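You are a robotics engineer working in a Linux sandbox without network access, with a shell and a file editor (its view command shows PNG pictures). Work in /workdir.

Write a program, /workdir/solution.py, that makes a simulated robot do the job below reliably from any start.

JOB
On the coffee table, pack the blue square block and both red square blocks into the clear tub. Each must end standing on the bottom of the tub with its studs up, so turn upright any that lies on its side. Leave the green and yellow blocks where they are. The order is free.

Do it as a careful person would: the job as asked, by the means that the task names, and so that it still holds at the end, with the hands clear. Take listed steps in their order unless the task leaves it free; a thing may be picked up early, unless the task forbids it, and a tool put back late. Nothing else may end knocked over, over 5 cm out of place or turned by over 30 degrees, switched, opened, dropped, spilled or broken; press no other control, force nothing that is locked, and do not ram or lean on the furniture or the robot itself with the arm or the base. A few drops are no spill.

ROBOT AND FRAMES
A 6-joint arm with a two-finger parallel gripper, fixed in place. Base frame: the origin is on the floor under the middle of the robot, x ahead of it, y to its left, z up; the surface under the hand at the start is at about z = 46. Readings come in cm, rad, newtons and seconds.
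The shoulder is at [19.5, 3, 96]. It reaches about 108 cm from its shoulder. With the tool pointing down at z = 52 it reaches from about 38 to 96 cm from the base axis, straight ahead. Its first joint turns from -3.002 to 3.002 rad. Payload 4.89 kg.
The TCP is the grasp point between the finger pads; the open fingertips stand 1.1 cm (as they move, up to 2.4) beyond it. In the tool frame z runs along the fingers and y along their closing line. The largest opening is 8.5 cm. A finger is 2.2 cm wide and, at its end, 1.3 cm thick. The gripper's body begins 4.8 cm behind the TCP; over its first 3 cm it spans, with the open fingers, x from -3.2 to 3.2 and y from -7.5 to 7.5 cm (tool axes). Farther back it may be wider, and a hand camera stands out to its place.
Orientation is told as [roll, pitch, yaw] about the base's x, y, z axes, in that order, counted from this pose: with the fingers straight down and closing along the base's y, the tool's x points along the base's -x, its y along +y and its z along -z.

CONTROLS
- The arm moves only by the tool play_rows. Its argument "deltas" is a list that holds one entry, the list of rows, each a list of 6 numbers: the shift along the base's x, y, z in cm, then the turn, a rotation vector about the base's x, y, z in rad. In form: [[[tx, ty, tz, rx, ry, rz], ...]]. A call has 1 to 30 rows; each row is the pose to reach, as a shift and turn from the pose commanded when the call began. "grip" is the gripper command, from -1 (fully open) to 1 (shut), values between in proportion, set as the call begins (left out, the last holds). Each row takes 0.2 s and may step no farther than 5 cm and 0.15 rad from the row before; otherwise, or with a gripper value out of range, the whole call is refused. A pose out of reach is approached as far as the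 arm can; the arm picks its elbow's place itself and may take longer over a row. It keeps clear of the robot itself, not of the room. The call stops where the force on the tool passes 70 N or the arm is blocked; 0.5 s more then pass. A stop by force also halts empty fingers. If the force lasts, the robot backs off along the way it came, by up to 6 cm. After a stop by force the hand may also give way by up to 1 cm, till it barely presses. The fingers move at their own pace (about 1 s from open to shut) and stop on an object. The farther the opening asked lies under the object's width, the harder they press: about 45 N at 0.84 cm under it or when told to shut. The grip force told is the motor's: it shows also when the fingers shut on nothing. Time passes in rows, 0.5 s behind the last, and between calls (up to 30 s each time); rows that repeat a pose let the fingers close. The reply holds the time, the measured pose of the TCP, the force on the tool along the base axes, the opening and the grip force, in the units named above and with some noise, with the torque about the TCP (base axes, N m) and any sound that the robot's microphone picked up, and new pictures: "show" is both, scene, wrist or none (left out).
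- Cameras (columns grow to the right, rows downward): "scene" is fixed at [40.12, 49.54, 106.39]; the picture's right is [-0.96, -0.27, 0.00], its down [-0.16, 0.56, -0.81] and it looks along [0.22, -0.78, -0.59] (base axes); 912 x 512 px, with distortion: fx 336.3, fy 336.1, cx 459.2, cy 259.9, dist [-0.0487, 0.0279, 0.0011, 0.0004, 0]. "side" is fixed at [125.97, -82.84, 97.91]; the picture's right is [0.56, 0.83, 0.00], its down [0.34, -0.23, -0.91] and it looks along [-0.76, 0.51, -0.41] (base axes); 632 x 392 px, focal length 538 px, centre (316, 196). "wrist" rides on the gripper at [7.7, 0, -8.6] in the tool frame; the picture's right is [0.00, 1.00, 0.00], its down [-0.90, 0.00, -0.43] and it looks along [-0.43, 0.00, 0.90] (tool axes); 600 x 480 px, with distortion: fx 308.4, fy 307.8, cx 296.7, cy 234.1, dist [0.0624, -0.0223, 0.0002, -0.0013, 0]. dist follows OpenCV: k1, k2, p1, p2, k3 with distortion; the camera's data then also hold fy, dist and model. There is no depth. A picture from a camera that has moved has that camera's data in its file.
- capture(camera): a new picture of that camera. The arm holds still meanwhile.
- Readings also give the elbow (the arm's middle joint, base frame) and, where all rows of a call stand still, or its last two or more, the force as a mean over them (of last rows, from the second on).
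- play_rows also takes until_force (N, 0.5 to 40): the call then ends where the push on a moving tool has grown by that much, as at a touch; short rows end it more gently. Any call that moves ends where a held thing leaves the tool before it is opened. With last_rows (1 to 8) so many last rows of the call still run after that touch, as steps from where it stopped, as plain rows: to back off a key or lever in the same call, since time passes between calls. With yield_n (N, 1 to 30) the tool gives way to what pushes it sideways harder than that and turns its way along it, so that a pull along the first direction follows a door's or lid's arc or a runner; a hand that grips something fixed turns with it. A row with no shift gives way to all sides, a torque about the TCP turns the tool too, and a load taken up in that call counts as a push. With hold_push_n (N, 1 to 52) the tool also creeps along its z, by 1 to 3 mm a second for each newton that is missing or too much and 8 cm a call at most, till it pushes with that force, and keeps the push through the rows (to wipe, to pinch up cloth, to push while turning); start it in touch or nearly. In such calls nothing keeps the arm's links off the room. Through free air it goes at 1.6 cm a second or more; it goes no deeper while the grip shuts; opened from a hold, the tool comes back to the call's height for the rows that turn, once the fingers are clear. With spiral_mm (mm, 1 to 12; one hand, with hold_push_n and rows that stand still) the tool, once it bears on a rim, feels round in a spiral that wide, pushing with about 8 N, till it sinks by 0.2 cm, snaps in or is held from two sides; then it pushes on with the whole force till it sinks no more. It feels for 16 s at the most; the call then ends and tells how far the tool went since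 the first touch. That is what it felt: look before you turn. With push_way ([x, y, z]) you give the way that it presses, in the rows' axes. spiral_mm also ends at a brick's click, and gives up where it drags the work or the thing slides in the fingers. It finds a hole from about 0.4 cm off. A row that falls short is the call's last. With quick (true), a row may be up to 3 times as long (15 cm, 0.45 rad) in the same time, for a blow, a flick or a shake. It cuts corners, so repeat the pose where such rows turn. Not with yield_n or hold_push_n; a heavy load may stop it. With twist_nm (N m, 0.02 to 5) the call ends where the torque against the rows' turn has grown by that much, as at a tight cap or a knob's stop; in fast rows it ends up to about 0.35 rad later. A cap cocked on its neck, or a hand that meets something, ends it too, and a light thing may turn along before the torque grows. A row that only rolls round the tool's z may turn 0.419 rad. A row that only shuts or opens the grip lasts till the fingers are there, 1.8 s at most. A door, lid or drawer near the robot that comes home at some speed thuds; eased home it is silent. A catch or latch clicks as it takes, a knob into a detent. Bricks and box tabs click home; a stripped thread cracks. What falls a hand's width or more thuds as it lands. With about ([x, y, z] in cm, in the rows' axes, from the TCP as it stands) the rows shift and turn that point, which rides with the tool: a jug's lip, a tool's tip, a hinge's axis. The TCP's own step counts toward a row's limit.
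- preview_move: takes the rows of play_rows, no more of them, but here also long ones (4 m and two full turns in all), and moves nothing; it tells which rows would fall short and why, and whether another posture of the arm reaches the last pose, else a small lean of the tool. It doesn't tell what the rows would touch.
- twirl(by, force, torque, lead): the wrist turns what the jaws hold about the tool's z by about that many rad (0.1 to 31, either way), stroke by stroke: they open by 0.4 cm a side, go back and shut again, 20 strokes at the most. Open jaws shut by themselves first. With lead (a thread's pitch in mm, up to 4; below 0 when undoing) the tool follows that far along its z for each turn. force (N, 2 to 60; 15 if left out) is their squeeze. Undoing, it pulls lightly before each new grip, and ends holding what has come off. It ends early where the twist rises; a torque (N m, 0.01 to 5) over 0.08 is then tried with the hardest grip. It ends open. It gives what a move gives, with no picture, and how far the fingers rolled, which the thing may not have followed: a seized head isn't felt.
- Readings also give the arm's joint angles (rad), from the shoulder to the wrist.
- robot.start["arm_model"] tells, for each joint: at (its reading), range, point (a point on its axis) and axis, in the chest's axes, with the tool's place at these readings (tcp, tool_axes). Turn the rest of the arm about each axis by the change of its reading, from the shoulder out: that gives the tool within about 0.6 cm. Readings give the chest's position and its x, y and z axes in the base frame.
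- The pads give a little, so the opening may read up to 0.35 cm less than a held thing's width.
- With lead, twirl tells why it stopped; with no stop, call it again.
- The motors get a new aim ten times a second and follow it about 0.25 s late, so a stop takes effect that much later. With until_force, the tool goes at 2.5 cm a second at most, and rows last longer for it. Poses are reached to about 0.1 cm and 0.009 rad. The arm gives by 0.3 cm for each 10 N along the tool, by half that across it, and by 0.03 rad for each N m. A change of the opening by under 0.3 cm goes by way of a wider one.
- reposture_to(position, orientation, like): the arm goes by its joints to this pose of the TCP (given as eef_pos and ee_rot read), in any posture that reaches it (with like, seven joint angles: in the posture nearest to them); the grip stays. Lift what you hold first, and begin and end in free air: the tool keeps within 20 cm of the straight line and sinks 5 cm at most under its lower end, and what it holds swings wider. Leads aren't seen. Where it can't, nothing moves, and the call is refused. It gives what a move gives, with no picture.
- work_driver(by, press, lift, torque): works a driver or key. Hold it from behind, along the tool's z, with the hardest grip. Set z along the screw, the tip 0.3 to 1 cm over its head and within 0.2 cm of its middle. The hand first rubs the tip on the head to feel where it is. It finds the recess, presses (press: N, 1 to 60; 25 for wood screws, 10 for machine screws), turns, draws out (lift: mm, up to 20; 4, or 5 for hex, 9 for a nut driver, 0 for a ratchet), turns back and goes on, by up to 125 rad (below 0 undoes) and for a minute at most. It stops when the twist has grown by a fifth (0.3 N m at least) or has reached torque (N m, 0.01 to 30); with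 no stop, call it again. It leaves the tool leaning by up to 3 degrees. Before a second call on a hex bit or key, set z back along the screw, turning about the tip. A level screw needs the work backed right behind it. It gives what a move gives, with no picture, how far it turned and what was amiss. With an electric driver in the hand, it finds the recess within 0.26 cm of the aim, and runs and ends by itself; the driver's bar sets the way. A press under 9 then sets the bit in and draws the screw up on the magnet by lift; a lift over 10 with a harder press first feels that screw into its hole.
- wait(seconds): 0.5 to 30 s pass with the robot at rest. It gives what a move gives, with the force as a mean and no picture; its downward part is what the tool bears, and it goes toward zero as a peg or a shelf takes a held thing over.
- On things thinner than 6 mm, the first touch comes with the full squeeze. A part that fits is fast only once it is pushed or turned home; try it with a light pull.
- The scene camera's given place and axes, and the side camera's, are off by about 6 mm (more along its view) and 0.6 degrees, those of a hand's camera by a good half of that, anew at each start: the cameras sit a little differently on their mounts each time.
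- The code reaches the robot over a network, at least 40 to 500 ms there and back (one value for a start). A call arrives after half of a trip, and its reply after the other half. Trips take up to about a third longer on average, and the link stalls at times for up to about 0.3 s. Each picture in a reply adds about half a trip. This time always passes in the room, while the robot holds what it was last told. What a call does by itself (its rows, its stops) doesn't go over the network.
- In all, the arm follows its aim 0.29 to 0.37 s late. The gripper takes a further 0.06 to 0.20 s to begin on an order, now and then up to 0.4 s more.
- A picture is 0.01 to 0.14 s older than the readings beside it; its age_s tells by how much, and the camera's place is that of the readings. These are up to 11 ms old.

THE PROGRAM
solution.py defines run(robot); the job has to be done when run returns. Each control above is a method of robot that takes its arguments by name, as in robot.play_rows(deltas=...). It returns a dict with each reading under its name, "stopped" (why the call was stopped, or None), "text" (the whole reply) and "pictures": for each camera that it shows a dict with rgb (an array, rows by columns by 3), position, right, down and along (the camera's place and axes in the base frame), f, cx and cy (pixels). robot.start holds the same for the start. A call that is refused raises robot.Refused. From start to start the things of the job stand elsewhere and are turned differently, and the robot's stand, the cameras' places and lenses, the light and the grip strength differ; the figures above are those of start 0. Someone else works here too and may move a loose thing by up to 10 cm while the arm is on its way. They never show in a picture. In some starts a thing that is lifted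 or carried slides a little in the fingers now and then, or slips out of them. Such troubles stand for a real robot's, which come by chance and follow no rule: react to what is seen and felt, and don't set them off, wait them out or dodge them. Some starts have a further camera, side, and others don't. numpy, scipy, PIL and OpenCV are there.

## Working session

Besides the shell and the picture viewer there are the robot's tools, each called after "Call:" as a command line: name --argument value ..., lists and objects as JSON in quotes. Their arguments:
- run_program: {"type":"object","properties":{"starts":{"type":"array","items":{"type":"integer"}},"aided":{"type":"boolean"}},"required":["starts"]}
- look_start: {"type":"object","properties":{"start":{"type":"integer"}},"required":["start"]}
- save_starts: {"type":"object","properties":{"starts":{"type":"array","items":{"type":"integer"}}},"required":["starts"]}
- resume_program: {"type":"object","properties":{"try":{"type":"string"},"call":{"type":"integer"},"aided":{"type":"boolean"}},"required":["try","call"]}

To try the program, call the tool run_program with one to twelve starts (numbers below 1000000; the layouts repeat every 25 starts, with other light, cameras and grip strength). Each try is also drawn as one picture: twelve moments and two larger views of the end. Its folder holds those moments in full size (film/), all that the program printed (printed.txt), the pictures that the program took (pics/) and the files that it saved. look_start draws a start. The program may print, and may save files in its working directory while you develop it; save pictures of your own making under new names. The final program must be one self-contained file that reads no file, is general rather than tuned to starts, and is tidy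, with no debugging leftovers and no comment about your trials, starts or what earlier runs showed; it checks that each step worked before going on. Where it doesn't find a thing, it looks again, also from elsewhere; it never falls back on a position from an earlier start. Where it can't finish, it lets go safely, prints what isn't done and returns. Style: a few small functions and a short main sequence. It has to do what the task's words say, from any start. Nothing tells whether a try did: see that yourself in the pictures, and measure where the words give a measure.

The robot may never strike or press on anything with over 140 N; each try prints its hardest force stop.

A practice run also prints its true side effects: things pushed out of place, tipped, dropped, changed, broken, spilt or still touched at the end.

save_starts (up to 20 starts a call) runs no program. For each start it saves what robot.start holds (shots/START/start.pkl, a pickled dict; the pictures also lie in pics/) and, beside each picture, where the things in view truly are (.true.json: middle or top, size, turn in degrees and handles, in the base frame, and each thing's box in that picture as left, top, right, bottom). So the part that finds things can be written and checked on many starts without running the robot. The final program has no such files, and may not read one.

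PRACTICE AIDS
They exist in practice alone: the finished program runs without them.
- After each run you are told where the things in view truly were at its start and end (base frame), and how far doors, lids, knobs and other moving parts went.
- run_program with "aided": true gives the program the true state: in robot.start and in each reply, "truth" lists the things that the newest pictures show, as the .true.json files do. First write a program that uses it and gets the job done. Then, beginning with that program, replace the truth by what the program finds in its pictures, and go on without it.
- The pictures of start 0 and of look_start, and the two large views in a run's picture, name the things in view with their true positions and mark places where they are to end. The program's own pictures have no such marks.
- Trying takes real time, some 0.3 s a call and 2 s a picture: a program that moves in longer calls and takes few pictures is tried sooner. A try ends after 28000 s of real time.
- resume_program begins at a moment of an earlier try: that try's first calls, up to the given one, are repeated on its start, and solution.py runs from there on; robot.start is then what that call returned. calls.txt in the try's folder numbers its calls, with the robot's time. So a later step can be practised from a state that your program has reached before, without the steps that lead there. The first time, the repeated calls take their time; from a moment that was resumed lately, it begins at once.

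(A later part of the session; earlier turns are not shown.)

```bash
cd /workdir; sed -n 1,420p dev/main.py
```

```text
"""Pack the blue and the two red square blocks into the clear tub, studs up.

The hand camera finds the tub and the blocks by fitting their known shapes to views from
several sides. A lying block is gripped with the hand leaning one way and set down with the
hand leaning the other way, which stands it up. Where reach or room forbids that, it is first
laid in the tub and turned there. Lengths are in cm; poses are 4x4 matrices in the base frame.
"""
from collections import namedtuple
from itertools import product

import cv2
import numpy as np
from scipy.optimize import minimize
from scipy.spatial.transform import Rotation

X, Y, Z = np.eye(3)
FACES = (Z, X, -X, Y, -Y, -Z)
TABLE, TUB_FLOOR, TRAVEL = 46.0, 46.4, 70.0
BACKGROUND, RED, BLUE, GREEN, YELLOW, HIDDEN = range(6)
WANTED = {BLUE: 1, RED: 2}
NAMES = {BLUE: "blue", RED: "red"}
OPEN, SHUT = -1, 1
ROUNDS, WIDENINGS = 36, 5

# A block's frame lies in its middle, with z towards the studs.
HALF = np.array([3.3, 3.3, 2.9])
BODY_TOP = 1.1
BODY_MIDDLE = -0.9 * Z
BALANCE = 0.4 * Z  # where a lying block is gripped, so that its heavy studs don't swing it round
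# The tub's pale outlines (rim, edge of the floor, rib): half width, half length, corner, height.
TUB_LINES = [(21.0, 27.0, 3.5, 59.7), (18.1, 24.0, 2.0, 46.6), (13.1, 18.0, 3.0, 46.6)]
# Boxes round the open hand in the tool frame: fingers, knuckles, palm, body, camera, plug.
HAND = np.array([[(-1.1, -5.55, -2.7), (1.1, 5.55, 1.5)], [(-2.0, -7.7, -10.3), (2.0, 7.7, -2.9)],
                 [(-3.2, -3.9, -8.0), (3.2, 3.9, -4.8)], [(-3.9, -3.9, -16.0), (3.9, 3.9, -8.0)],
                 [(3.5, -2.2, -13.3), (9.5, 2.2, -8.9)], [(-5.9, -2.0, -12.8), (-3.5, 2.0, -8.8)]])
LINK_RADIUS = 5.0
LEANS = (0, 6, 15, 22, 30, 38, 45, 52)  # degrees of the fingers from the vertical
SKEWS = (0, 15, -15)  # degrees against the block's sides at which it still fits between the fingers
FINGERS_DOWN = np.diag([-1.0, 1.0, -1.0])

debug = print  # DEBUG
Block = namedtuple("Block", "colour pose match shift")


class Setback(Exception):
    """A step did not work out; the scene has to be looked at afresh."""


# ---------------------------------------------------------------- geometry

def turn(axis, angle):
    return cv2.Rodrigues(np.asarray(axis, float) * angle)[0]


def make_pose(axes, place):
    pose = np.eye(4)
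    pose[:3, :3], pose[:3, 3] = axes, place
    return pose


def at_height(pose, z):
    return make_pose(pose[:3, :3], (*pose[:2, 3], z))


def to_world(pose, points):
    return points @ pose[:3, :3].T + pose[:3, 3]


def to_local(pose, points):
    return (points - pose[:3, 3]) @ pose[:3, :3]


def gap(a, b):
    """Distance and angle between two poses."""
    cosine = (np.trace(a[:3, :3].T @ b[:3, :3]) - 1) / 2
    return np.linalg.norm(a[:3, 3] - b[:3, 3]), np.arccos(np.clip(cosine, -1, 1))


def alike(a, b, distance, angle):
    return np.all(np.less(gap(a, b), (distance, angle)))


def grid(*axes):
    return np.stack(np.meshgrid(*axes, indexing="ij"), -1)


def corners(low, high):
    return np.array(list(product(*zip(low, high))))


def box_distance(points, low, high):
    """Least distance from a box to the points; negative where one lies inside."""
    out = np.maximum(low - points, points - high)
    return (np.linalg.norm(np.maximum(out, 0), axis=1) + np.minimum(out.max(1), 0)).min()


def outline(half_x, half_y, corner, z):
    """Points about 1 cm apart along a rounded rectangle."""
    angle = np.linspace(0, 2 * np.pi, 41) + 1e-6
    rays = np.c_[np.cos(angle), np.sin(angle)]
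    ring = corner * rays + np.sign(rays) * (half_x - corner, half_y - corner)
    length = np.r_[0, np.cumsum(np.linalg.norm(np.diff(ring, axis=0), axis=1))]
    along = np.arange(0, length[-1])
    return np.c_[np.interp(along, length, ring[:, 0]), np.interp(along, length, ring[:, 1]),
                 np.full(len(along), z)]


def block_parts():
    """The convex parts of a square block as it shows: its body and four studs."""
    angle = (np.arange(12) + 0.5) * np.pi / 6
    stud = np.vstack([np.c_[r * np.cos(angle), r * np.sin(angle), np.full(12, z)]
                      for r, z in ((1.45, BODY_TOP), (1.45, 2.5), (1.1, 2.85))])
    body = np.resize(corners((-3.2, -3.2, -2.87), (3.2, 3.2, BODY_TOP)), stud.shape)
    return np.array([body] + [stud + (x, y, 0) for x, y in product((-1.62, 1.62), repeat=2)])


def gripper_parts(width):
    """Convex parts that cover the gripper in the hand camera's picture."""
    inner = width / 2 - 0.3
    finger = corners((-1.4, inner, -4), (1.4, inner + 2.1, 2.4 - width / 9))
    knuckle = np.array([(x, y, z) for x in (-2.2, 2.2)
                        for y, z in ((inner - 0.3, -2.6), (8, -2.6), (8, -10), (0.5, -8))])
    palm = corners((-1.8, -4, -8), (1.8, 4, -4.5))
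    return [finger, knuckle, finger * (1, -1, 1), knuckle * (1, -1, 1), palm]


PARTS = block_parts()
OUTLINES = [outline(*line) for line in TUB_LINES]


def resting(up, x, y, yaw, floor):
    """Pose of a block that rests with its own axis `up` pointing up."""
    across = np.roll(up, 1)
    axes = turn(Z, yaw) @ np.array([across, np.cross(up, across), up])
    return make_pose(axes, (x, y, floor + HALF @ np.abs(up)))


def upper_axis(pose):
    """The block's own axis that points most nearly up."""
    return max(FACES, key=lambda axis: pose[2, :3] @ axis)


def turns_left(up):
    """Quarter turns that it takes to bring the studs up."""
    return int(round(1 - up[2]))


# ---------------------------------------------------------------- the arm

class Arm:
    """Kinematics and straight moves of the six-joint arm."""

    def __init__(self, robot):
        self.robot, self.reading = robot, robot.start
        self.mount = np.zeros(2)  # the hand camera's shift to its right and down; all views share it
        model = robot.start["arm_model"]
        points, pitch_axis = np.array(model["point"]), np.array(model["axis"][1])
        tcp, fingers = np.array(model["tcp"]), np.array(model["tool_axes"][2])
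        self.base = points[0] + robot.start["chest position"]
        self.upper, self.fore = (np.linalg.norm(np.cross(points[b] - points[a], pitch_axis))
                                 for a, b in ((1, 3), (3, 4)))
        self.offset = (points[5] - points[0]) @ pitch_axis
        self.hand = (tcp - points[5]) @ fingers
        self.link = np.linalg.norm(tcp - self.hand * fingers - points[5])
        self.limits = np.delete(model["range"], 2, 0) + (0.08, -0.08)
        self.limits[2, 0] += 0.12

    @property
    def pose(self):
        axes = Rotation.from_euler("xyz", self.reading["ee_rot"]).as_matrix() @ FINGERS_DOWN
        return make_pose(axes, self.reading["eef_pos"])

    def bearing(self, point):
        return np.arctan2(point[1] - self.base[1], point[0] - self.base[0])

    def solve(self, pose):
        """Joint angles for a pose and the arm's outer links as segments; None out of reach."""
        fingers = pose[:3, 2]
        wrist = pose[:3, 3] - self.hand * fingers
        radius = np.hypot(*(wrist - self.base)[:2])
        if radius < 2 * self.offset:
            return None
        q1 = self.bearing(wrist) - np.arcsin(self.offset / radius)
        ahead, left = np.array([np.cos(q1), np.sin(q1), 0]), np.array([-np.sin(q1), np.cos(q1), 0])
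        pitch = np.arctan2(-fingers @ ahead, -fingers[2])
        link = ahead * np.cos(pitch) - Z * np.sin(pitch)
        knee = wrist - self.link * link
        out, rise = (knee - self.base) @ ahead, knee[2] - self.base[2]
        bend = (out**2 + rise**2 - self.upper**2 - self.fore**2) / (2 * self.upper * self.fore)
        if abs(bend) > 1:
            return None
        q3 = np.arccos(bend)
        q2 = np.arctan2(out, rise) - np.arctan2(self.fore * np.sin(q3), self.upper + self.fore * bend)
        q6 = np.arctan2(pose[:3, 1] @ link, -pose[:3, 0] @ link)
        joints = np.array([q1, q2, q3, q2 + q3 - pitch, np.arccos(fingers @ left), q6])
        elbow = self.base + self.upper * (ahead * np.sin(q2) + Z * np.cos(q2))
        forearm = knee - self.offset * left
        return joints, [(wrist - 3 * fingers, wrist + 9 * fingers), (knee - 3 * link, wrist),
                        (forearm - 2 * left, knee), (elbow, forearm)]

    def reaches(self, pose):
        found = self.solve(pose)
        return found is not None and np.all(np.clip(found[0], *self.limits.T) == found[0])

    @staticmethod
    def axes_at(q):
        return (turn(Z, q[0]) @ turn(Y, q[1] + q[2] - q[3]) @ turn(X, np.pi / 2 - q[4])
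                @ turn(Z, -q[5]) @ FINGERS_DOWN)

    def line(self, start, goal, step):
        """Poses along a straight line, the hand turning the way its joints allow."""
        ends = [self.solve(start), self.solve(goal)]
        if None in ends:
            raise Setback("a move is out of reach")
        first, change = ends[0][0], ends[1][0] - ends[0][0]

        def poses(count):
            return [make_pose(self.axes_at(first + t * change),
                              start[:3, 3] + t * (goal[:3, 3] - start[:3, 3]))
                    for t in np.linspace(0, 1, count + 1)]

        coarse = poses(10)
        sizes = np.max([gap(a, b) for a, b in zip(coarse, coarse[1:])], axis=0)
        return poses(int(10 * max(sizes / (step, 0.13))) + 1)[1:]

    @staticmethod
    def rows(start, poses):
        """Poses as rows from `start`; a turn carries on past half a circle without a jump."""
        rows = [np.zeros(6)]
        for pose in poses:
            short = Rotation.from_matrix(pose[:3, :3] @ start[:3, :3].T).as_rotvec() + 1e-9
            long = short * (1 - 2 * np.pi / np.linalg.norm(short))
            swing = min(short, long, key=lambda v: np.linalg.norm(v - rows[-1][3:]))
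            rows.append(np.r_[pose[:3, 3] - start[:3, 3], swing])
        return [np.array(rows[1:]).tolist()]

    def path(self, goals, step):
        return [pose for a, b in zip([self.pose, *goals], goals) for pose in self.line(a, b, step)]

    def can_follow(self, *goals):
        """Whether the arm can pass through these poses in turn, clear of itself."""
        if not all(map(self.reaches, goals)):
            return False
        path = self.path(goals, 4.0)
        if any(self.solve(pose) is None for pose in path):
            return False
        samples = path[::-(len(path) // 30 + 1)][::-1]
        return "would fall short" not in self.robot.preview_move(deltas=self.rows(self.pose, samples))

    def move(self, *goals, step=4.0, show="none", **options):
        """Pass through these poses and come to rest; returns why the move was stopped, if it was."""
        start, path = self.pose, self.path(goals, step) + [goals[-1]] * 2
        while path:
            part, path = path[:22], path[22:]
            self.reading = self.robot.play_rows(deltas=self.rows(start, part),
                                                show="none" if path else show, **options)
            if self.reading["stopped"]:
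                return self.reading["stopped"]
            start = part[-1]
        return None

    def go(self, *goals, **options):
        """A move through free air, which nothing should stop."""
        stopped = self.move(*goals, **options)
        if stopped or gap(self.pose, goals[-1])[0] > 1.5:
            raise Setback(f"a move ended early ({stopped})")

    def rise(self):
        if self.pose[2, 3] < TRAVEL - 1:
            self.go(at_height(self.pose, TRAVEL), step=2.5)

    def shift_height(self, z, **options):
        """Go straight up or down towards this height, as far as the arm reaches."""
        poses = (at_height(self.pose, height) for height in np.linspace(z, self.pose[2, 3], 20))
        goal = next((pose for pose in poses if self.solve(pose)), None)
        if goal is not None and self.solve(self.pose):
            self.move(goal, **options)

    def grip(self, command):
        self.reading = self.robot.play_rows(deltas=[[[0.0] * 6] * 4], grip=command)
        return self.reading["width"]

    def holding(self):
        self.reading = self.robot.wait(seconds=1.0)
        return self.reading["width"] > 1.5 and self.reading["grip_force"] > 5

    def view(self):
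        return View(self.reading["pictures"]["wrist"], self.pose, self.reading["width"], self.mount)

    def look(self, *goals, **options):
        self.go(*goals, show="wrist", **options)
        return self.view()


# ---------------------------------------------------------------- seeing

class View:
    """A picture of the hand camera, with every pixel classed by its colour."""

    def __init__(self, picture, tool, width, mount):
        lens = np.array([[picture["f"], 0, picture["cx"]],
                         [0, picture.get("fy", picture["f"]), picture["cy"]], [0, 0, 1]])
        self.axes = np.array([picture[k] for k in ("right", "down", "along")], float)
        self.position, self.mount = np.array(picture["position"]), mount
        self.matrix, self.focal = lens @ self.axes, picture["f"]
        dist = np.array(picture.get("dist", np.zeros(5)), float)
        rgb = cv2.GaussianBlur(cv2.undistort(picture["rgb"], lens, dist), (0, 0), 0.7).astype(np.float32)
        valid = cv2.undistort(np.full(rgb.shape[:2], 255, np.uint8), lens, dist) > 250
        self.labels = np.where(valid, BACKGROUND, HIDDEN).astype(np.uint8)
        for part in gripper_parts(width):
            self.draw(self.labels, self.pixels(to_world(tool, part)), HIDDEN)
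        self.open = self.labels == BACKGROUND
        self.lines = self.pale_lines(rgb.min(2)) * self.open
        self.class_colours(rgb)

    @property
    def place(self):
        return self.position + self.mount @ self.axes[:2]

    @staticmethod
    def pale_lines(pale):
        ground = cv2.morphologyEx(pale, cv2.MORPH_OPEN, np.ones((19, 19)))
        return np.clip((pale - ground - 8) / (0.3 * ground + 15), 0, 1)

    def class_colours(self, rgb):
        red, green, blue = cv2.split(rgb)
        hue, saturation, value = cv2.split(cv2.cvtColor(rgb, cv2.COLOR_RGB2HSV))
        vivid = saturation * value > 12
        masks = {RED: vivid & ((hue < 15) | (hue > 335)) & (saturation > 0.25),
                 GREEN: vivid & (hue > 80) & (hue < 170) & (saturation > 0.4),
                 YELLOW: vivid & (hue > 43) & (hue < 65) & (saturation > 0.58),
                 BLUE: (blue > 1.1 * green + 2) & (blue > 0.8 * red)}
        glare = (rgb.min(2) > 170) | ((blue > 0.98 * green) & (blue > 90))
        self.labels[glare | (value < 14)] = HIDDEN
        for colour, mask in masks.items():
            mask = cv2.morphologyEx(mask.astype(np.uint8), cv2.MORPH_OPEN, np.ones((3, 3)))
            contours, nesting = cv2.findContours(mask, cv2.RETR_CCOMP, cv2.CHAIN_APPROX_SIMPLE)
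            for k, contour in enumerate(contours):
                if nesting[0, k, 3] >= 0 and cv2.contourArea(contour) < 400:
                    cv2.drawContours(mask, contours, k, 1, -1)
            self.labels[self.trimmed(mask, rgb) if colour in WANTED else mask > 0] = colour

    @staticmethod
    def trimmed(mask, rgb):
        """The mask without the edge pixels that look more like its surroundings than its inside."""
        inner, outer = cv2.erode(mask, np.ones((5, 5))), 1 - cv2.dilate(mask, np.ones((3, 3)))
        unlike = []
        for zone in (inner, outer):
            weight = zone[..., None].astype(np.float32)
            mean = cv2.blur(rgb * weight, (9, 9)) / (cv2.blur(weight, (9, 9))[..., None] + 1e-4)
            unlike.append(np.linalg.norm(rgb - mean, axis=2))
        return (inner > 0) | ((mask > 0) & (unlike[0] < unlike[1]))

    def pixels(self, points):
        rays = (points - self.place) @ self.matrix.T
        return np.clip(rays[..., :2] / np.maximum(rays[..., 2:], 0.1), -3000, 3000)

    @staticmethod
    def draw(image, pixels, value):
        """Fill the hull of the points, drawn in by the half pixel that filling adds."""
        spokes = pixels - pixels.mean(0)
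        pixels = pixels - 0.6 * spokes / (np.hypot(*spokes.T)[:, None] + 1e-6)
        cv2.fillConvexPoly(image, cv2.convexHull(np.round(pixels * 16).astype(np.int32)), value, shift=4)

    def sample(self, image, points, outside):
        u, v = np.moveaxis(np.round(self.pixels(points)).astype(int), -1, 0)
        rows, columns = image.shape
        inside = (u >= 0) & (u < columns) & (v >= 0) & (v < rows)
        return np.where(inside, image[v.clip(0, rows - 1), u.clip(0, columns - 1)], outside)

    def labels_at(self, points):
        return self.sample(self.labels, points, HIDDEN)

    def cover(self, pose, shift=(0, 0)):
        """The area of each class within a block's outline, with the camera shifted on its mount."""
        parts = self.pixels(to_world(pose, PARTS) - shift @ self.axes[:2])
        low, high = (np.maximum(edge, 0).astype(int) for edge in (parts.min((0, 1)), parts.max((0, 1)) + 2))
        window = self.labels[low[1]:high[1], low[0]:high[0]]
        mask = np.zeros(window.shape, np.uint8)
        if mask.size:
            for part in parts:
                self.draw(mask, part - low, 1)
        return np.bincount(window[mask > 0], minlength=HIDDEN + 1)


def refine(score, start, steps):
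    """Climb from `start` to the nearest peak of `score`."""
    start, steps = np.array(start, float), np.array(steps, float)
    simplex = np.vstack([np.zeros(len(steps)), np.eye(len(steps))])
    best = minimize(lambda d: -score(start + d * steps), simplex[0], method="Nelder-Mead",
                    options={"initial_simplex": simplex, "xatol": 0.05, "fatol": np.inf})
    return start + best.x * steps, -best.fun


def agreement(views, colour, near, hidden=0.0):
    """A score for block poses: the area that has the block's colour less the area that hasn't."""
    scales = [((near - v.place) @ v.axes[2] / v.focal) ** 2 / len(views) for v in views]

    def score(pose, shift=(0, 0)):
        areas = sum(scale * view.cover(pose, shift) for scale, view in zip(scales, views))
        return areas[colour] - areas[BACKGROUND] - hidden * areas[HIDDEN] - 2 * np.dot(shift, shift)
    return score


def match(views, colour, pose, shift=(0, 0)):
    """The share of the block's visible outline that has its colour."""
    counts = sum(view.cover(pose, shift) for view in views)
    return counts[colour] / (counts[colour] + counts[BACKGROUND] + 50)


def moved(pose, shift, swing):
    """A pose shifted, and turned about its own middle."""
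    return make_pose(turn(swing, 1) @ pose[:3, :3], pose[:3, 3] + shift)


def fit_block(views, colour, x, y, floor):
    """The pose near (x, y), and the camera's shift on its mount, that explain the views best."""
    near = np.array([x, y, floor + 3])
    views = [view for view in views if view.labels_at(near) != HIDDEN] or views
    score = agreement(views, colour, near)
```

```bash
cd /workdir; sed -n 415,870p solution.py
```

```text
def fit_block(views, colour, x, y, floor):
    """The pose near (x, y), and the camera's shift on its mount, that explain the views best."""
    near = np.array([x, y, floor + 3])
    views = [view for view in views if view.labels_at(near) != HIDDEN] or views
    score = agreement(views, colour, near)
    (x, y, *shift), _ = refine(lambda p: score(resting(Z, *p[:2], 0, floor), p[2:]),
                               (x, y, 0, 0), (1, 1, 0.3, 0.3))
    fits = []
    for up, count in ((Z, 6), (-Z, 6), (X, 24)):
        def rate(p):
            return score(resting(up, *p[:3], floor), p[3:])
        starts = [np.array([x, y, k * np.pi / 12, *shift]) for k in range(count)]
        for first in range(0, count, 6):
            best, value = refine(rate, max(starts[first:first + 6], key=rate), (0.4, 0.4, 0.15, 0.2, 0.2))
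            fits.append((value, resting(up, *best[:3], floor), best[3:]))
    value, pose, shift = max(fits, key=lambda fit: fit[0])
    change, propped = refine(lambda p: score(moved(pose, p[:3], p[3:]), shift),
                             np.zeros(6), [0.5] * 3 + [0.25] * 3)
    if propped > value + 2.5 and np.hypot(*change[3:5]) + 0.2 * change[2] > 0.2:
        pose = moved(pose, change[:3], change[3:])
    return Block(colour, pose, match(views, colour, pose, shift), shift)


def block_sites(views, colour, cells):
    """Places among the cells where the views agree on a block of this colour, best first."""
    core = corners((-1.5, -1.5, TABLE + 1.5), (1.5, 1.5, TABLE + 4.3))
    labels = np.array([view.labels_at(cells[:, None] + core) for view in views])
    hits, misses = (labels == colour).mean(2), (labels == BACKGROUND).mean(2)
    votes = hits.sum(0) - 2 * misses.sum(0)
    votes[((hits > 0.6).sum(0) < 2) | (misses.max(0) > 0.5)] = 0
    while votes.max() > 1:
        close = np.linalg.norm(cells - cells[votes.argmax()], axis=1)
        yield cells[(close < 3) & (votes >= votes.max() - 0.2)].mean(0)
        votes[close < 5.5] = 0


def find_tub(views, known):
    """The tub's pose by its pale outlines; a known pose is kept unless another fits better."""
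    span, maps = np.arange(-110.0, 111), []
    for line in OUTLINES:
        points = grid(span, span, line[:1, 2])[:, :, 0]
        seen = [view.sample(cv2.dilate(view.lines, np.ones((7, 7))), points, 0) for view in views]
        maps.append(np.sum(seen, 0, np.float32))
    best = (-1, None)
    for yaw in np.radians(np.arange(0, 180, 3)):
        total = 0
        for line, evidence in zip(OUTLINES, maps):
            stencil = np.zeros((71, 71), np.float32)
            stencil[tuple(np.round(line @ turn(Z, yaw).T + 35).astype(int).T[:2])] = 1
            total = total + cv2.filter2D(evidence, -1, stencil, borderType=cv2.BORDER_CONSTANT)
        i, j = np.unravel_index(total.argmax(), total.shape)
        best = max(best, (total[i, j], (span[i], span[j], yaw)))
    points, soft = np.vstack(OUTLINES), [cv2.GaussianBlur(v.lines, (0, 0), 2.5) for v in views]

    def placed(p):
        return make_pose(turn(Z, p[2]), (p[0], p[1], 0))

    def rate(pose):
        return sum(v.sample(image, to_world(pose, points), 0).sum() for v, image in zip(views, soft))

    place, value = refine(lambda p: rate(placed(p)), best[1], (0.7, 0.7, 0.03))
    seen = sum(v.sample(v.open, to_world(placed(place), points), False).sum() for v in views)
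    if seen < 120 or value < 0.28 * seen or (known is not None and rate(known) > 0.65 * value):
        return known
    return placed(place)


def find_clutter(views, centre):
    """Points of the space near `centre` that green and yellow things may fill."""
    span = np.arange(-24, 24.1, 0.6)
    points = grid(centre[0] + span, centre[1] + span, np.arange(TABLE + 1, TABLE + 11.1))
    labels = np.array([view.labels_at(points) for view in views])
    shown = np.maximum((labels == GREEN).sum(0), (labels == YELLOW).sum(0))
    filled = (shown >= 2) & (labels != BACKGROUND).all(0) & (shown >= (labels != HIDDEN).sum(0) - 1)
    filled &= np.cumsum(filled, 2) >= np.arange(points.shape[2]) - 1
    return points[filled]


class Scene:
    """What is known of the tub and the wanted blocks."""

    def __init__(self, start):
        self.tub, self.blocks, self.tried = None, [], []
        self.landmarks = [start]  # where the hand began, and where surveys have found things
        self.misses = 0  # surveys in a row that did not find everything

    @property
    def middle(self):
        return self.tub[:3, 3] + TUB_FLOOR * Z

    def complete(self):
        return self.tub is not None and len(self.blocks) == sum(WANTED.values())

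    def in_tub(self, point):
        return self.tub is not None and np.all(np.abs(to_local(self.tub, point))[:2] < TUB_LINES[1][:2])

    def floor(self, point):
        return TUB_FLOOR if self.in_tub(point) else TABLE

    def packed(self, block):
        pose = block.pose
        return self.in_tub(pose[:3, 3]) and pose[2, 2] > 0.99 and pose[2, 3] < TUB_FLOOR + HALF[2] + 0.8

    def todo(self):
        """The blocks still to be handled: those in the tub first, then those that stand upright."""
        blocks = [b for b in self.blocks if self.tub is not None and not self.packed(b)]
        return sorted(blocks, key=lambda b: (not self.in_tub(b.pose[:3, 3]), -b.pose[2, 2]))

    def unpacked(self):
        """The names of the wanted blocks that are not known to be packed."""
        done = [b.colour for b in self.blocks if self.packed(b)]
        return [f"a {NAMES[colour]} block"
                for colour, count in WANTED.items() for _ in range(done.count(colour), count)]

    def update(self, views, centre, radius):
        """Replace what is known within `radius` of `centre` by what the views show."""
        if self.tub is None or np.linalg.norm(self.tub[:2, 3] - centre[:2]) < radius + 15:
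            self.tub = find_tub(views, self.tub)
        span = np.arange(-radius, radius + 0.1)
        cells = grid(span, span, [0]).reshape(-1, 3)
        cells = cells[np.linalg.norm(cells, axis=1) <= radius] + (*centre[:2], 0)
        blocks = []
        for colour, count in WANTED.items():
            fits = [fit_block(views, colour, *site[:2], self.floor(site))
                    for site, _ in zip(block_sites(views, colour, cells), range(count + 3))]
            fresh = sorted((b for b in fits if b.match > 0.75), key=lambda b: -b.match)
            older = [b for b in self.blocks
                     if b.colour == colour and np.linalg.norm(b.pose[:2, 3] - centre[:2]) > radius]
            kept = []
            for block in fresh + older:
                if all(gap(block.pose, other.pose)[0] > 4.5 for other in kept):
                    kept.append(block)
            blocks += kept[:count]
        self.blocks = blocks

    def forget(self, block):
        self.blocks = [b for b in self.blocks if b is not block]

    def obstacles(self, but=None):
        """Points on the tub's walls and on all wanted blocks but one."""
        rim, foot = np.array(TUB_LINES[:2]) + [(0.7, 0.7, 0, 0.6), (0, 0, 0, 0)]
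        rings = [outline(*(foot + t * (rim - foot - (1.5, 1.5, 0, 0))))[::2] for t in np.linspace(0, 1, 6)]
        rings += [outline(*rim[:3], z)[::2] for z in np.linspace(foot[3], rim[3], 4)]
        solid = grid(*(np.linspace(-h, h, 5) for h in HALF)).reshape(-1, 3)
        return np.vstack([to_world(self.tub, np.vstack(rings))]
                         + [to_world(b.pose, solid) for b in self.blocks if b is not but])


def viewpoint(target, heading, height, slant):
    """Hand pose whose camera faces along `heading` and sees the target `slant` off the vertical."""
    axes = turn(Z, heading) @ turn(Y, np.radians(12) - slant) @ FINGERS_DOWN
    camera = target + height * (Z - np.tan(slant) * turn(Z, heading) @ X)
    return make_pose(axes, camera - axes @ (7.7, 0, -8.6))


def look_around(arm, target, height):
    """Views of a place from four sides, as slanted as the arm's reach allows."""
    arm.rise()
    sides = np.radians([-135, -45, 45, 135]) * (1 if arm.reading["joint angles"][-1] > 0 else -1)
    views = []
    for side in sides:
        options = (viewpoint(target, arm.bearing(target) - 0.2 + side, height, np.radians(slant))
                   for slant in (34, 26, 18, 10, 2, -6))
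        pose = next((p for p in options if arm.can_follow(p)), None)
        if pose is not None:
            views.append(arm.look(pose))
    if len(views) < 2:
        raise Setback("a place cannot be seen from two sides")
    return views


def orbit(arm, radius, bearing):
    """Poses that swing the hand round the base to a high place from which it looks down."""
    here = arm.pose[:3, 3]
    start = np.hypot(*(here - arm.base)[:2]), arm.bearing(here)
    steps = np.linspace(start, (radius, bearing), 2 + int(abs(bearing - start[1]) / 0.8))[1:]
    return [make_pose(turn(Z, b) @ FINGERS_DOWN, (*(arm.base + r * turn(Z, b) @ X)[:2], 100))
            for r, b in steps]


def survey(arm, scene):
    """Look over the sector round the landmarks; after a miss, more widely and from other places."""
    arm.rise()
    arm.go(at_height(arm.pose, max(arm.pose[2, 3], 85)))
    bearings = [arm.bearing(point) for point in scene.landmarks]
    middle, widening = (min(bearings) + max(bearings)) / 2, min(scene.misses, WIDENINGS)
    spread, count = np.radians(64 + 15 * widening), 2 + (widening + 1) // 2
    outer = np.linspace(0, spread, count + 1)
    stations = [*product([70], outer[1:]), *product([44], np.linspace(spread, -spread, 2 * count)),
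                *product([70], -outer[::-1])]
    views = []
    for radius, offset in stations:
        poses = orbit(arm, radius, middle + offset)
        if arm.can_follow(*poses):
            views.append(arm.look(*poses))
    if len(views) < 2:
        raise Setback("the table cannot be seen from two sides")
    scene.update(views, arm.base, 105)
    found = [scene.tub] + [block.pose for block in scene.blocks]
    scene.landmarks += [pose[:3, 3] for pose in found if pose is not None]
    scene.misses = 0 if scene.complete() else scene.misses + 1


# ---------------------------------------------------------------- planning

def clearance(arm, tool, obstacles):
    """Room round the open hand and the arm at this pose, all the way up from it."""
    if not (arm.reaches(tool) and arm.reaches(at_height(tool, TRAVEL))):
        return -np.inf
    lowest = [tool[2, 3] + np.minimum(low * tool[2, :3], high * tool[2, :3]).sum() - TUB_FLOOR
              for low, high in HAND]
    if lowest[0] < 0.1:
        return -np.inf
    local = to_local(tool, obstacles)
    local = local[np.argsort(np.linalg.norm(local + 7 * Z, axis=1))[:1500]]
    room = lowest[1:] + [box_distance(local, low, high) for low, high in HAND]
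    tall = obstacles[obstacles[:, 2] > TABLE + 5]
    for a, b in arm.solve(tool)[1]:
        along = np.clip((tall - a) @ (b - a) / ((b - a) @ (b - a)), 0, 1)
        room.append(np.linalg.norm(tall - a - np.outer(along, b - a), axis=1).min() - LINK_RADIUS)
        room.append(min(a[2], b[2]) - TABLE - LINK_RADIUS)
    return min(room)


def grips(up, leans=LEANS, skews=SKEWS):
    """Hand poses, in a block's frame, that grip it while its axis `up` points up."""
    level = [axis for axis in FACES if axis @ up == 0]
    for toward, lean, side, skew in product(level, np.radians(leans), (1, -1), np.radians(skews)):
        if lean > 0 or side > 0:
            closing = side * np.cross(up, toward)
            middle = np.zeros(3) if closing[2] else BODY_MIDDLE if up[2] else BALANCE
            closing, back = [closing, np.cos(lean) * up + np.sin(lean) * toward] @ turn(up, skew)
            depth = max((PARTS[0] @ back).max() - 2.62, (PARTS @ back).max() - 3.15)
            place = middle + back * max(depth - middle @ back, 0.3)
            yield make_pose(np.c_[np.cross(back, closing), closing, -back], place)


def faces(grip):
    """The block's axes that this grip can bring to point up, the studs first."""
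    return [axis for axis in FACES if -grip[:3, 2] @ axis > 0.48]


def can_turn(arm, pose, obstacles):
    """Whether a block at this pose leaves room for a grip that turns it."""
    up = upper_axis(pose)
    return any(clearance(arm, pose @ grip, obstacles) > 2
               for grip in grips(up, [45], [0]) if turns_left(faces(grip)[0]) < turns_left(up))


def placings(arm, scene, grip, up, obstacles, start):
    """Block poses in the tub that this grip can reach with room to spare, best first."""
    final, joints = turns_left(up) == 0, arm.solve(start)[0]
    rated = []
    for u, v, yaw in product((-9, 0, 9), (-15, -7.5, 0, 7.5, 15), np.radians(np.arange(0, 360, 22.5))):
        pose = scene.tub @ resting(up, u, v, yaw, TUB_FLOOR)
        room = clearance(arm, pose @ grip, obstacles)
        if room > 0.8:
            room = min(room, 4) + min(box_distance(to_local(pose, obstacles), -HALF, HALF) - 5, 0)
            effort = np.abs(arm.solve(pose @ grip)[0] - joints).max()
            rated.append((room - 0.3 * effort + (0.05 if final else -0.1) * np.hypot(u, v), pose))
    poses = [pose for value, pose in sorted(rated, key=lambda option: -option[0]) if value > -2]
    return poses if final else sorted(poses, key=lambda pose: not can_turn(arm, pose, obstacles))


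def above(arm, tool, point):
    """The pose at travelling height over a point that keeps the hand's attitude to the arm."""
    swing = turn(Z, arm.bearing(point) - arm.bearing(tool[:3, 3]))
    return make_pose(swing @ tool[:3, :3], (*point[:2], TRAVEL))


def gateway(scene, start, clutter):
    """The point in the tub to head for, so that the way passes wide of what must stay."""
    def risk(gate):
        way = np.linspace(start, gate, 10)[:, None, :2]
        near = np.linalg.norm(way - clutter[::10, :2], axis=2).min(1, initial=99)
        length = np.linalg.norm(gate - start) + np.linalg.norm(gate - scene.middle)
        return np.exp(-(near / 9) ** 2).mean() + 0.025 * length
    return min([scene.middle, *to_world(scene.tub, OUTLINES[2] * (1, 0.75, 1))], key=risk)


def route(arm, scene, grip, clutter):
    """Poses that carry the gripped block over the tub, climbing no sooner than is needed."""
    tool, obstacles = arm.pose, np.vstack([scene.obstacles(), clutter])
    start, end = tool[:3, 3], above(arm, tool, scene.middle)
    gate = gateway(scene, start, clutter)

    def free(pose):
        local = to_local(pose @ np.linalg.inv(grip), obstacles)
        return clearance(arm, pose, obstacles) > 2 and box_distance(local, -HALF, HALF) > 3.5

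    for lift, share in product((4, 8, 12), (0.6, 0.45, 0.3, 0.15)):
        climb = [at_height(tool, start[2] + lift), above(arm, tool, start + share * (gate - start))]
        poses = [*climb, above(arm, tool, gate), end]
        if all(map(arm.reaches, poses)) and all(map(free, arm.line(*climb, 2.0))) and arm.can_follow(*poses):
            return poses
    return [at_height(tool, TRAVEL), end]


def choose_grip(arm, scene, block, clutter):
    """The grip with the most room that brings the block nearest to standing in the tub."""
    fixed = scene.obstacles(but=block)
    obstacles = np.vstack([fixed, clutter])
    rated = []
    for grip in grips(upper_axis(block.pose)):
        tool = block.pose @ grip
        room = clearance(arm, tool, obstacles)
        tries = sum(alike(tool, other, 1, 0.1) for other in scene.tried)
        skewed = np.abs(grip[:3, 1]).max() < 0.99
        for up in faces(grip) if room > -1 else ():
            lean = np.arccos(min(-tool[2, 2], -grip[:3, 2] @ up, 1))
            on_studs, camera_low, wrist = abs(grip[2, 1]), max(-tool[2, 0], 0), arm.solve(tool)[0][5]
            awkward = 0.3 * (lean + on_studs + 2 * camera_low + abs(wrist) / 10) + 1.8 * skewed
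            rated.append((min(room, 1.8) - 0.9 * (turns_left(up) + tries) - awkward, grip, up))
    for _, grip, up in sorted(rated, key=lambda option: -option[0]):
        tool = block.pose @ grip
        hover, carry = at_height(tool, TRAVEL), above(arm, tool, scene.middle)
        if arm.can_follow(hover, tool, hover, carry) and placings(arm, scene, grip, up, fixed, carry):
            scene.tried.append(tool)
            return grip
    raise Setback(f"no grip reaches the {NAMES[block.colour]} block")


# ---------------------------------------------------------------- handling

def pick(arm, block, grip):
    """Grip the block, after a last look from just above it."""
    tool = block.pose @ grip
    arm.go(at_height(tool, TRAVEL))
    view = arm.look(at_height(tool, tool[2, 3] + 8), step=1.0, until_force=8)
    if match([view], block.colour, block.pose) < 0.7:
        raise Setback("the block is no longer where it was")
    arm.go(tool, step=0.5, until_force=5)
    width, spans = arm.grip(SHUT), 2 * HALF * np.abs(grip[:3, 1])
    if not spans.max() - 0.7 < width < min(spans.sum() + 0.7, 7.8):
        raise Setback("the fingers did not close on the block's sides")


def held_grip(arm, view, colour, grip):
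    """The grip as the view shows it now, since the block may slide between the fingers."""
    tool, held = arm.pose, np.linalg.inv(grip)
    if arm.reading["width"] < 2:
        raise Setback("the block has left the fingers")
    if match([view], colour, tool @ held) > 0.9:
        return grip
    score = agreement([view], colour, tool[:3, 3], hidden=0.3)

    def slid(p):
        return moved(held, p[:3], p[3] * Y)

    def rate(p):
        return score(tool @ slid(p)) - 0.7 * abs(p[3])

    fits = [refine(rate, (0, 0, 0, swing), (0.7, 0.2, 0.7, 0.15)) for swing in np.radians(range(-90, 91, 30))]
    now = slid(max(fits, key=lambda fit: fit[1])[0])
    changed = not alike(now, held, 1.2, 0.2) and match([view], colour, tool @ now) > 0.8
    return np.linalg.inv(now) if changed else grip


def set_down(arm, colour, grip, goal):
    """Lower the held block by touch and let go; False if it hangs askew or something is in the way."""
    tool, level = goal @ grip, True
    arm.go(at_height(tool, TRAVEL), step=3.0)
    if not arm.move(at_height(tool, tool[2, 3] + 3), step=1.0, until_force=8, show="wrist"):
        now = held_grip(arm, arm.view(), colour, grip)
        tool, level = at_height(tool, (goal @ now)[2, 3]), gap(now, grip)[1] < 0.35
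        if level:
            arm.move(at_height(tool, tool[2, 3] - 1.5), step=0.25, until_force=3)
    if not arm.holding():
        raise Setback("the block has left the fingers")
    if not level or arm.pose[2, 3] > tool[2, 3] + 2.5:
        arm.rise()
        return False
    arm.grip(OPEN)
    arm.go(at_height(arm.pose, arm.pose[2, 3] + 5), step=1.0)
    return True


def place(arm, scene, block, grip):
    """Turn the held block over the tub and set it down there; failing that, put it back."""
    blocked = []
    for _ in range(4):
        view = arm.look(above(arm, arm.pose, scene.middle), step=3.0)
        grip = held_grip(arm, view, block.colour, grip)
        if not alike(find_tub([view], scene.tub), scene.tub, 1, 0.04):
            scene.tub = find_tub(look_around(arm, scene.middle, 42), scene.tub)
        obstacles = np.vstack([scene.obstacles(), *blocked])
        options = (pose for up in faces(grip) for pose in placings(arm, scene, grip, up, obstacles, arm.pose))
        goal = next((p for p in options if arm.can_follow(at_height(p @ grip, TRAVEL), p @ grip)), None)
        if goal is None:
            break
        if set_down(arm, block.colour, grip, goal):
            return goal
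        blocked.append(to_world(goal, np.vstack(PARTS)))
    set_down(arm, block.colour, grip, block.pose)
    raise Setback("there was no room in the tub")


def advance(arm, scene, block):
    """Bring one block a step nearer to standing in the tub."""
    site = block.pose[:3, 3]
    views = look_around(arm, site, 32)
    scene.update(views, site, 16)
    block = next((b for b in scene.blocks if np.linalg.norm(b.pose[:3, 3] - site) < 4), None)
    if block is None or scene.packed(block):
        return
    if len(views) > 2 and block.match > 0.88:
        arm.mount += block.shift
    clutter = find_clutter(views, site)
    grip = choose_grip(arm, scene, block, clutter)
    pick(arm, block, grip)
    scene.forget(block)
    arm.go(*route(arm, scene, grip, clutter), step=3.5)
    goal = place(arm, scene, block, grip)
    view = arm.look(at_height(arm.pose, arm.pose[2, 3] + 3))
    if match([view], block.colour, goal) < 0.7:
        raise Setback("the block did not stay where it was set down")
    scene.blocks.append(block._replace(pose=goal))


def all_packed(arm, scene):
    """Look into the tub from all sides to see whether the job is done."""
    scene.update(look_around(arm, scene.middle, 42), scene.middle, 28)
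    return not scene.unpacked()


def let_go(arm):
    """Open the hand and lift it clear; a block still in it is first lowered till it rests."""
    if arm.holding():
        arm.shift_height(TABLE + 2, step=0.5, until_force=3)
    arm.grip(OPEN)
    arm.shift_height(max(arm.pose[2, 3], TRAVEL), step=2.0)


def run(robot):
    arm = Arm(robot)
    scene, setbacks = Scene(arm.pose[:3, 3]), 0
    for _ in range(ROUNDS):
        try:
            if not scene.complete():
                survey(arm, scene)
            todo = scene.todo()
            if todo:
                advance(arm, scene, todo[setbacks // 3 % len(todo)])
            elif scene.complete() and all_packed(arm, scene):
                print("All three blocks stand in the tub, studs up.")
                return
            elif scene.misses > WIDENINGS:
                break
        except (Setback, robot.Refused) as setback:
            print("Looking again:", setback)
            setbacks += 1
            let_go(arm)
    print("Not seen standing in the tub:", ", ".join(scene.unpacked()))
```

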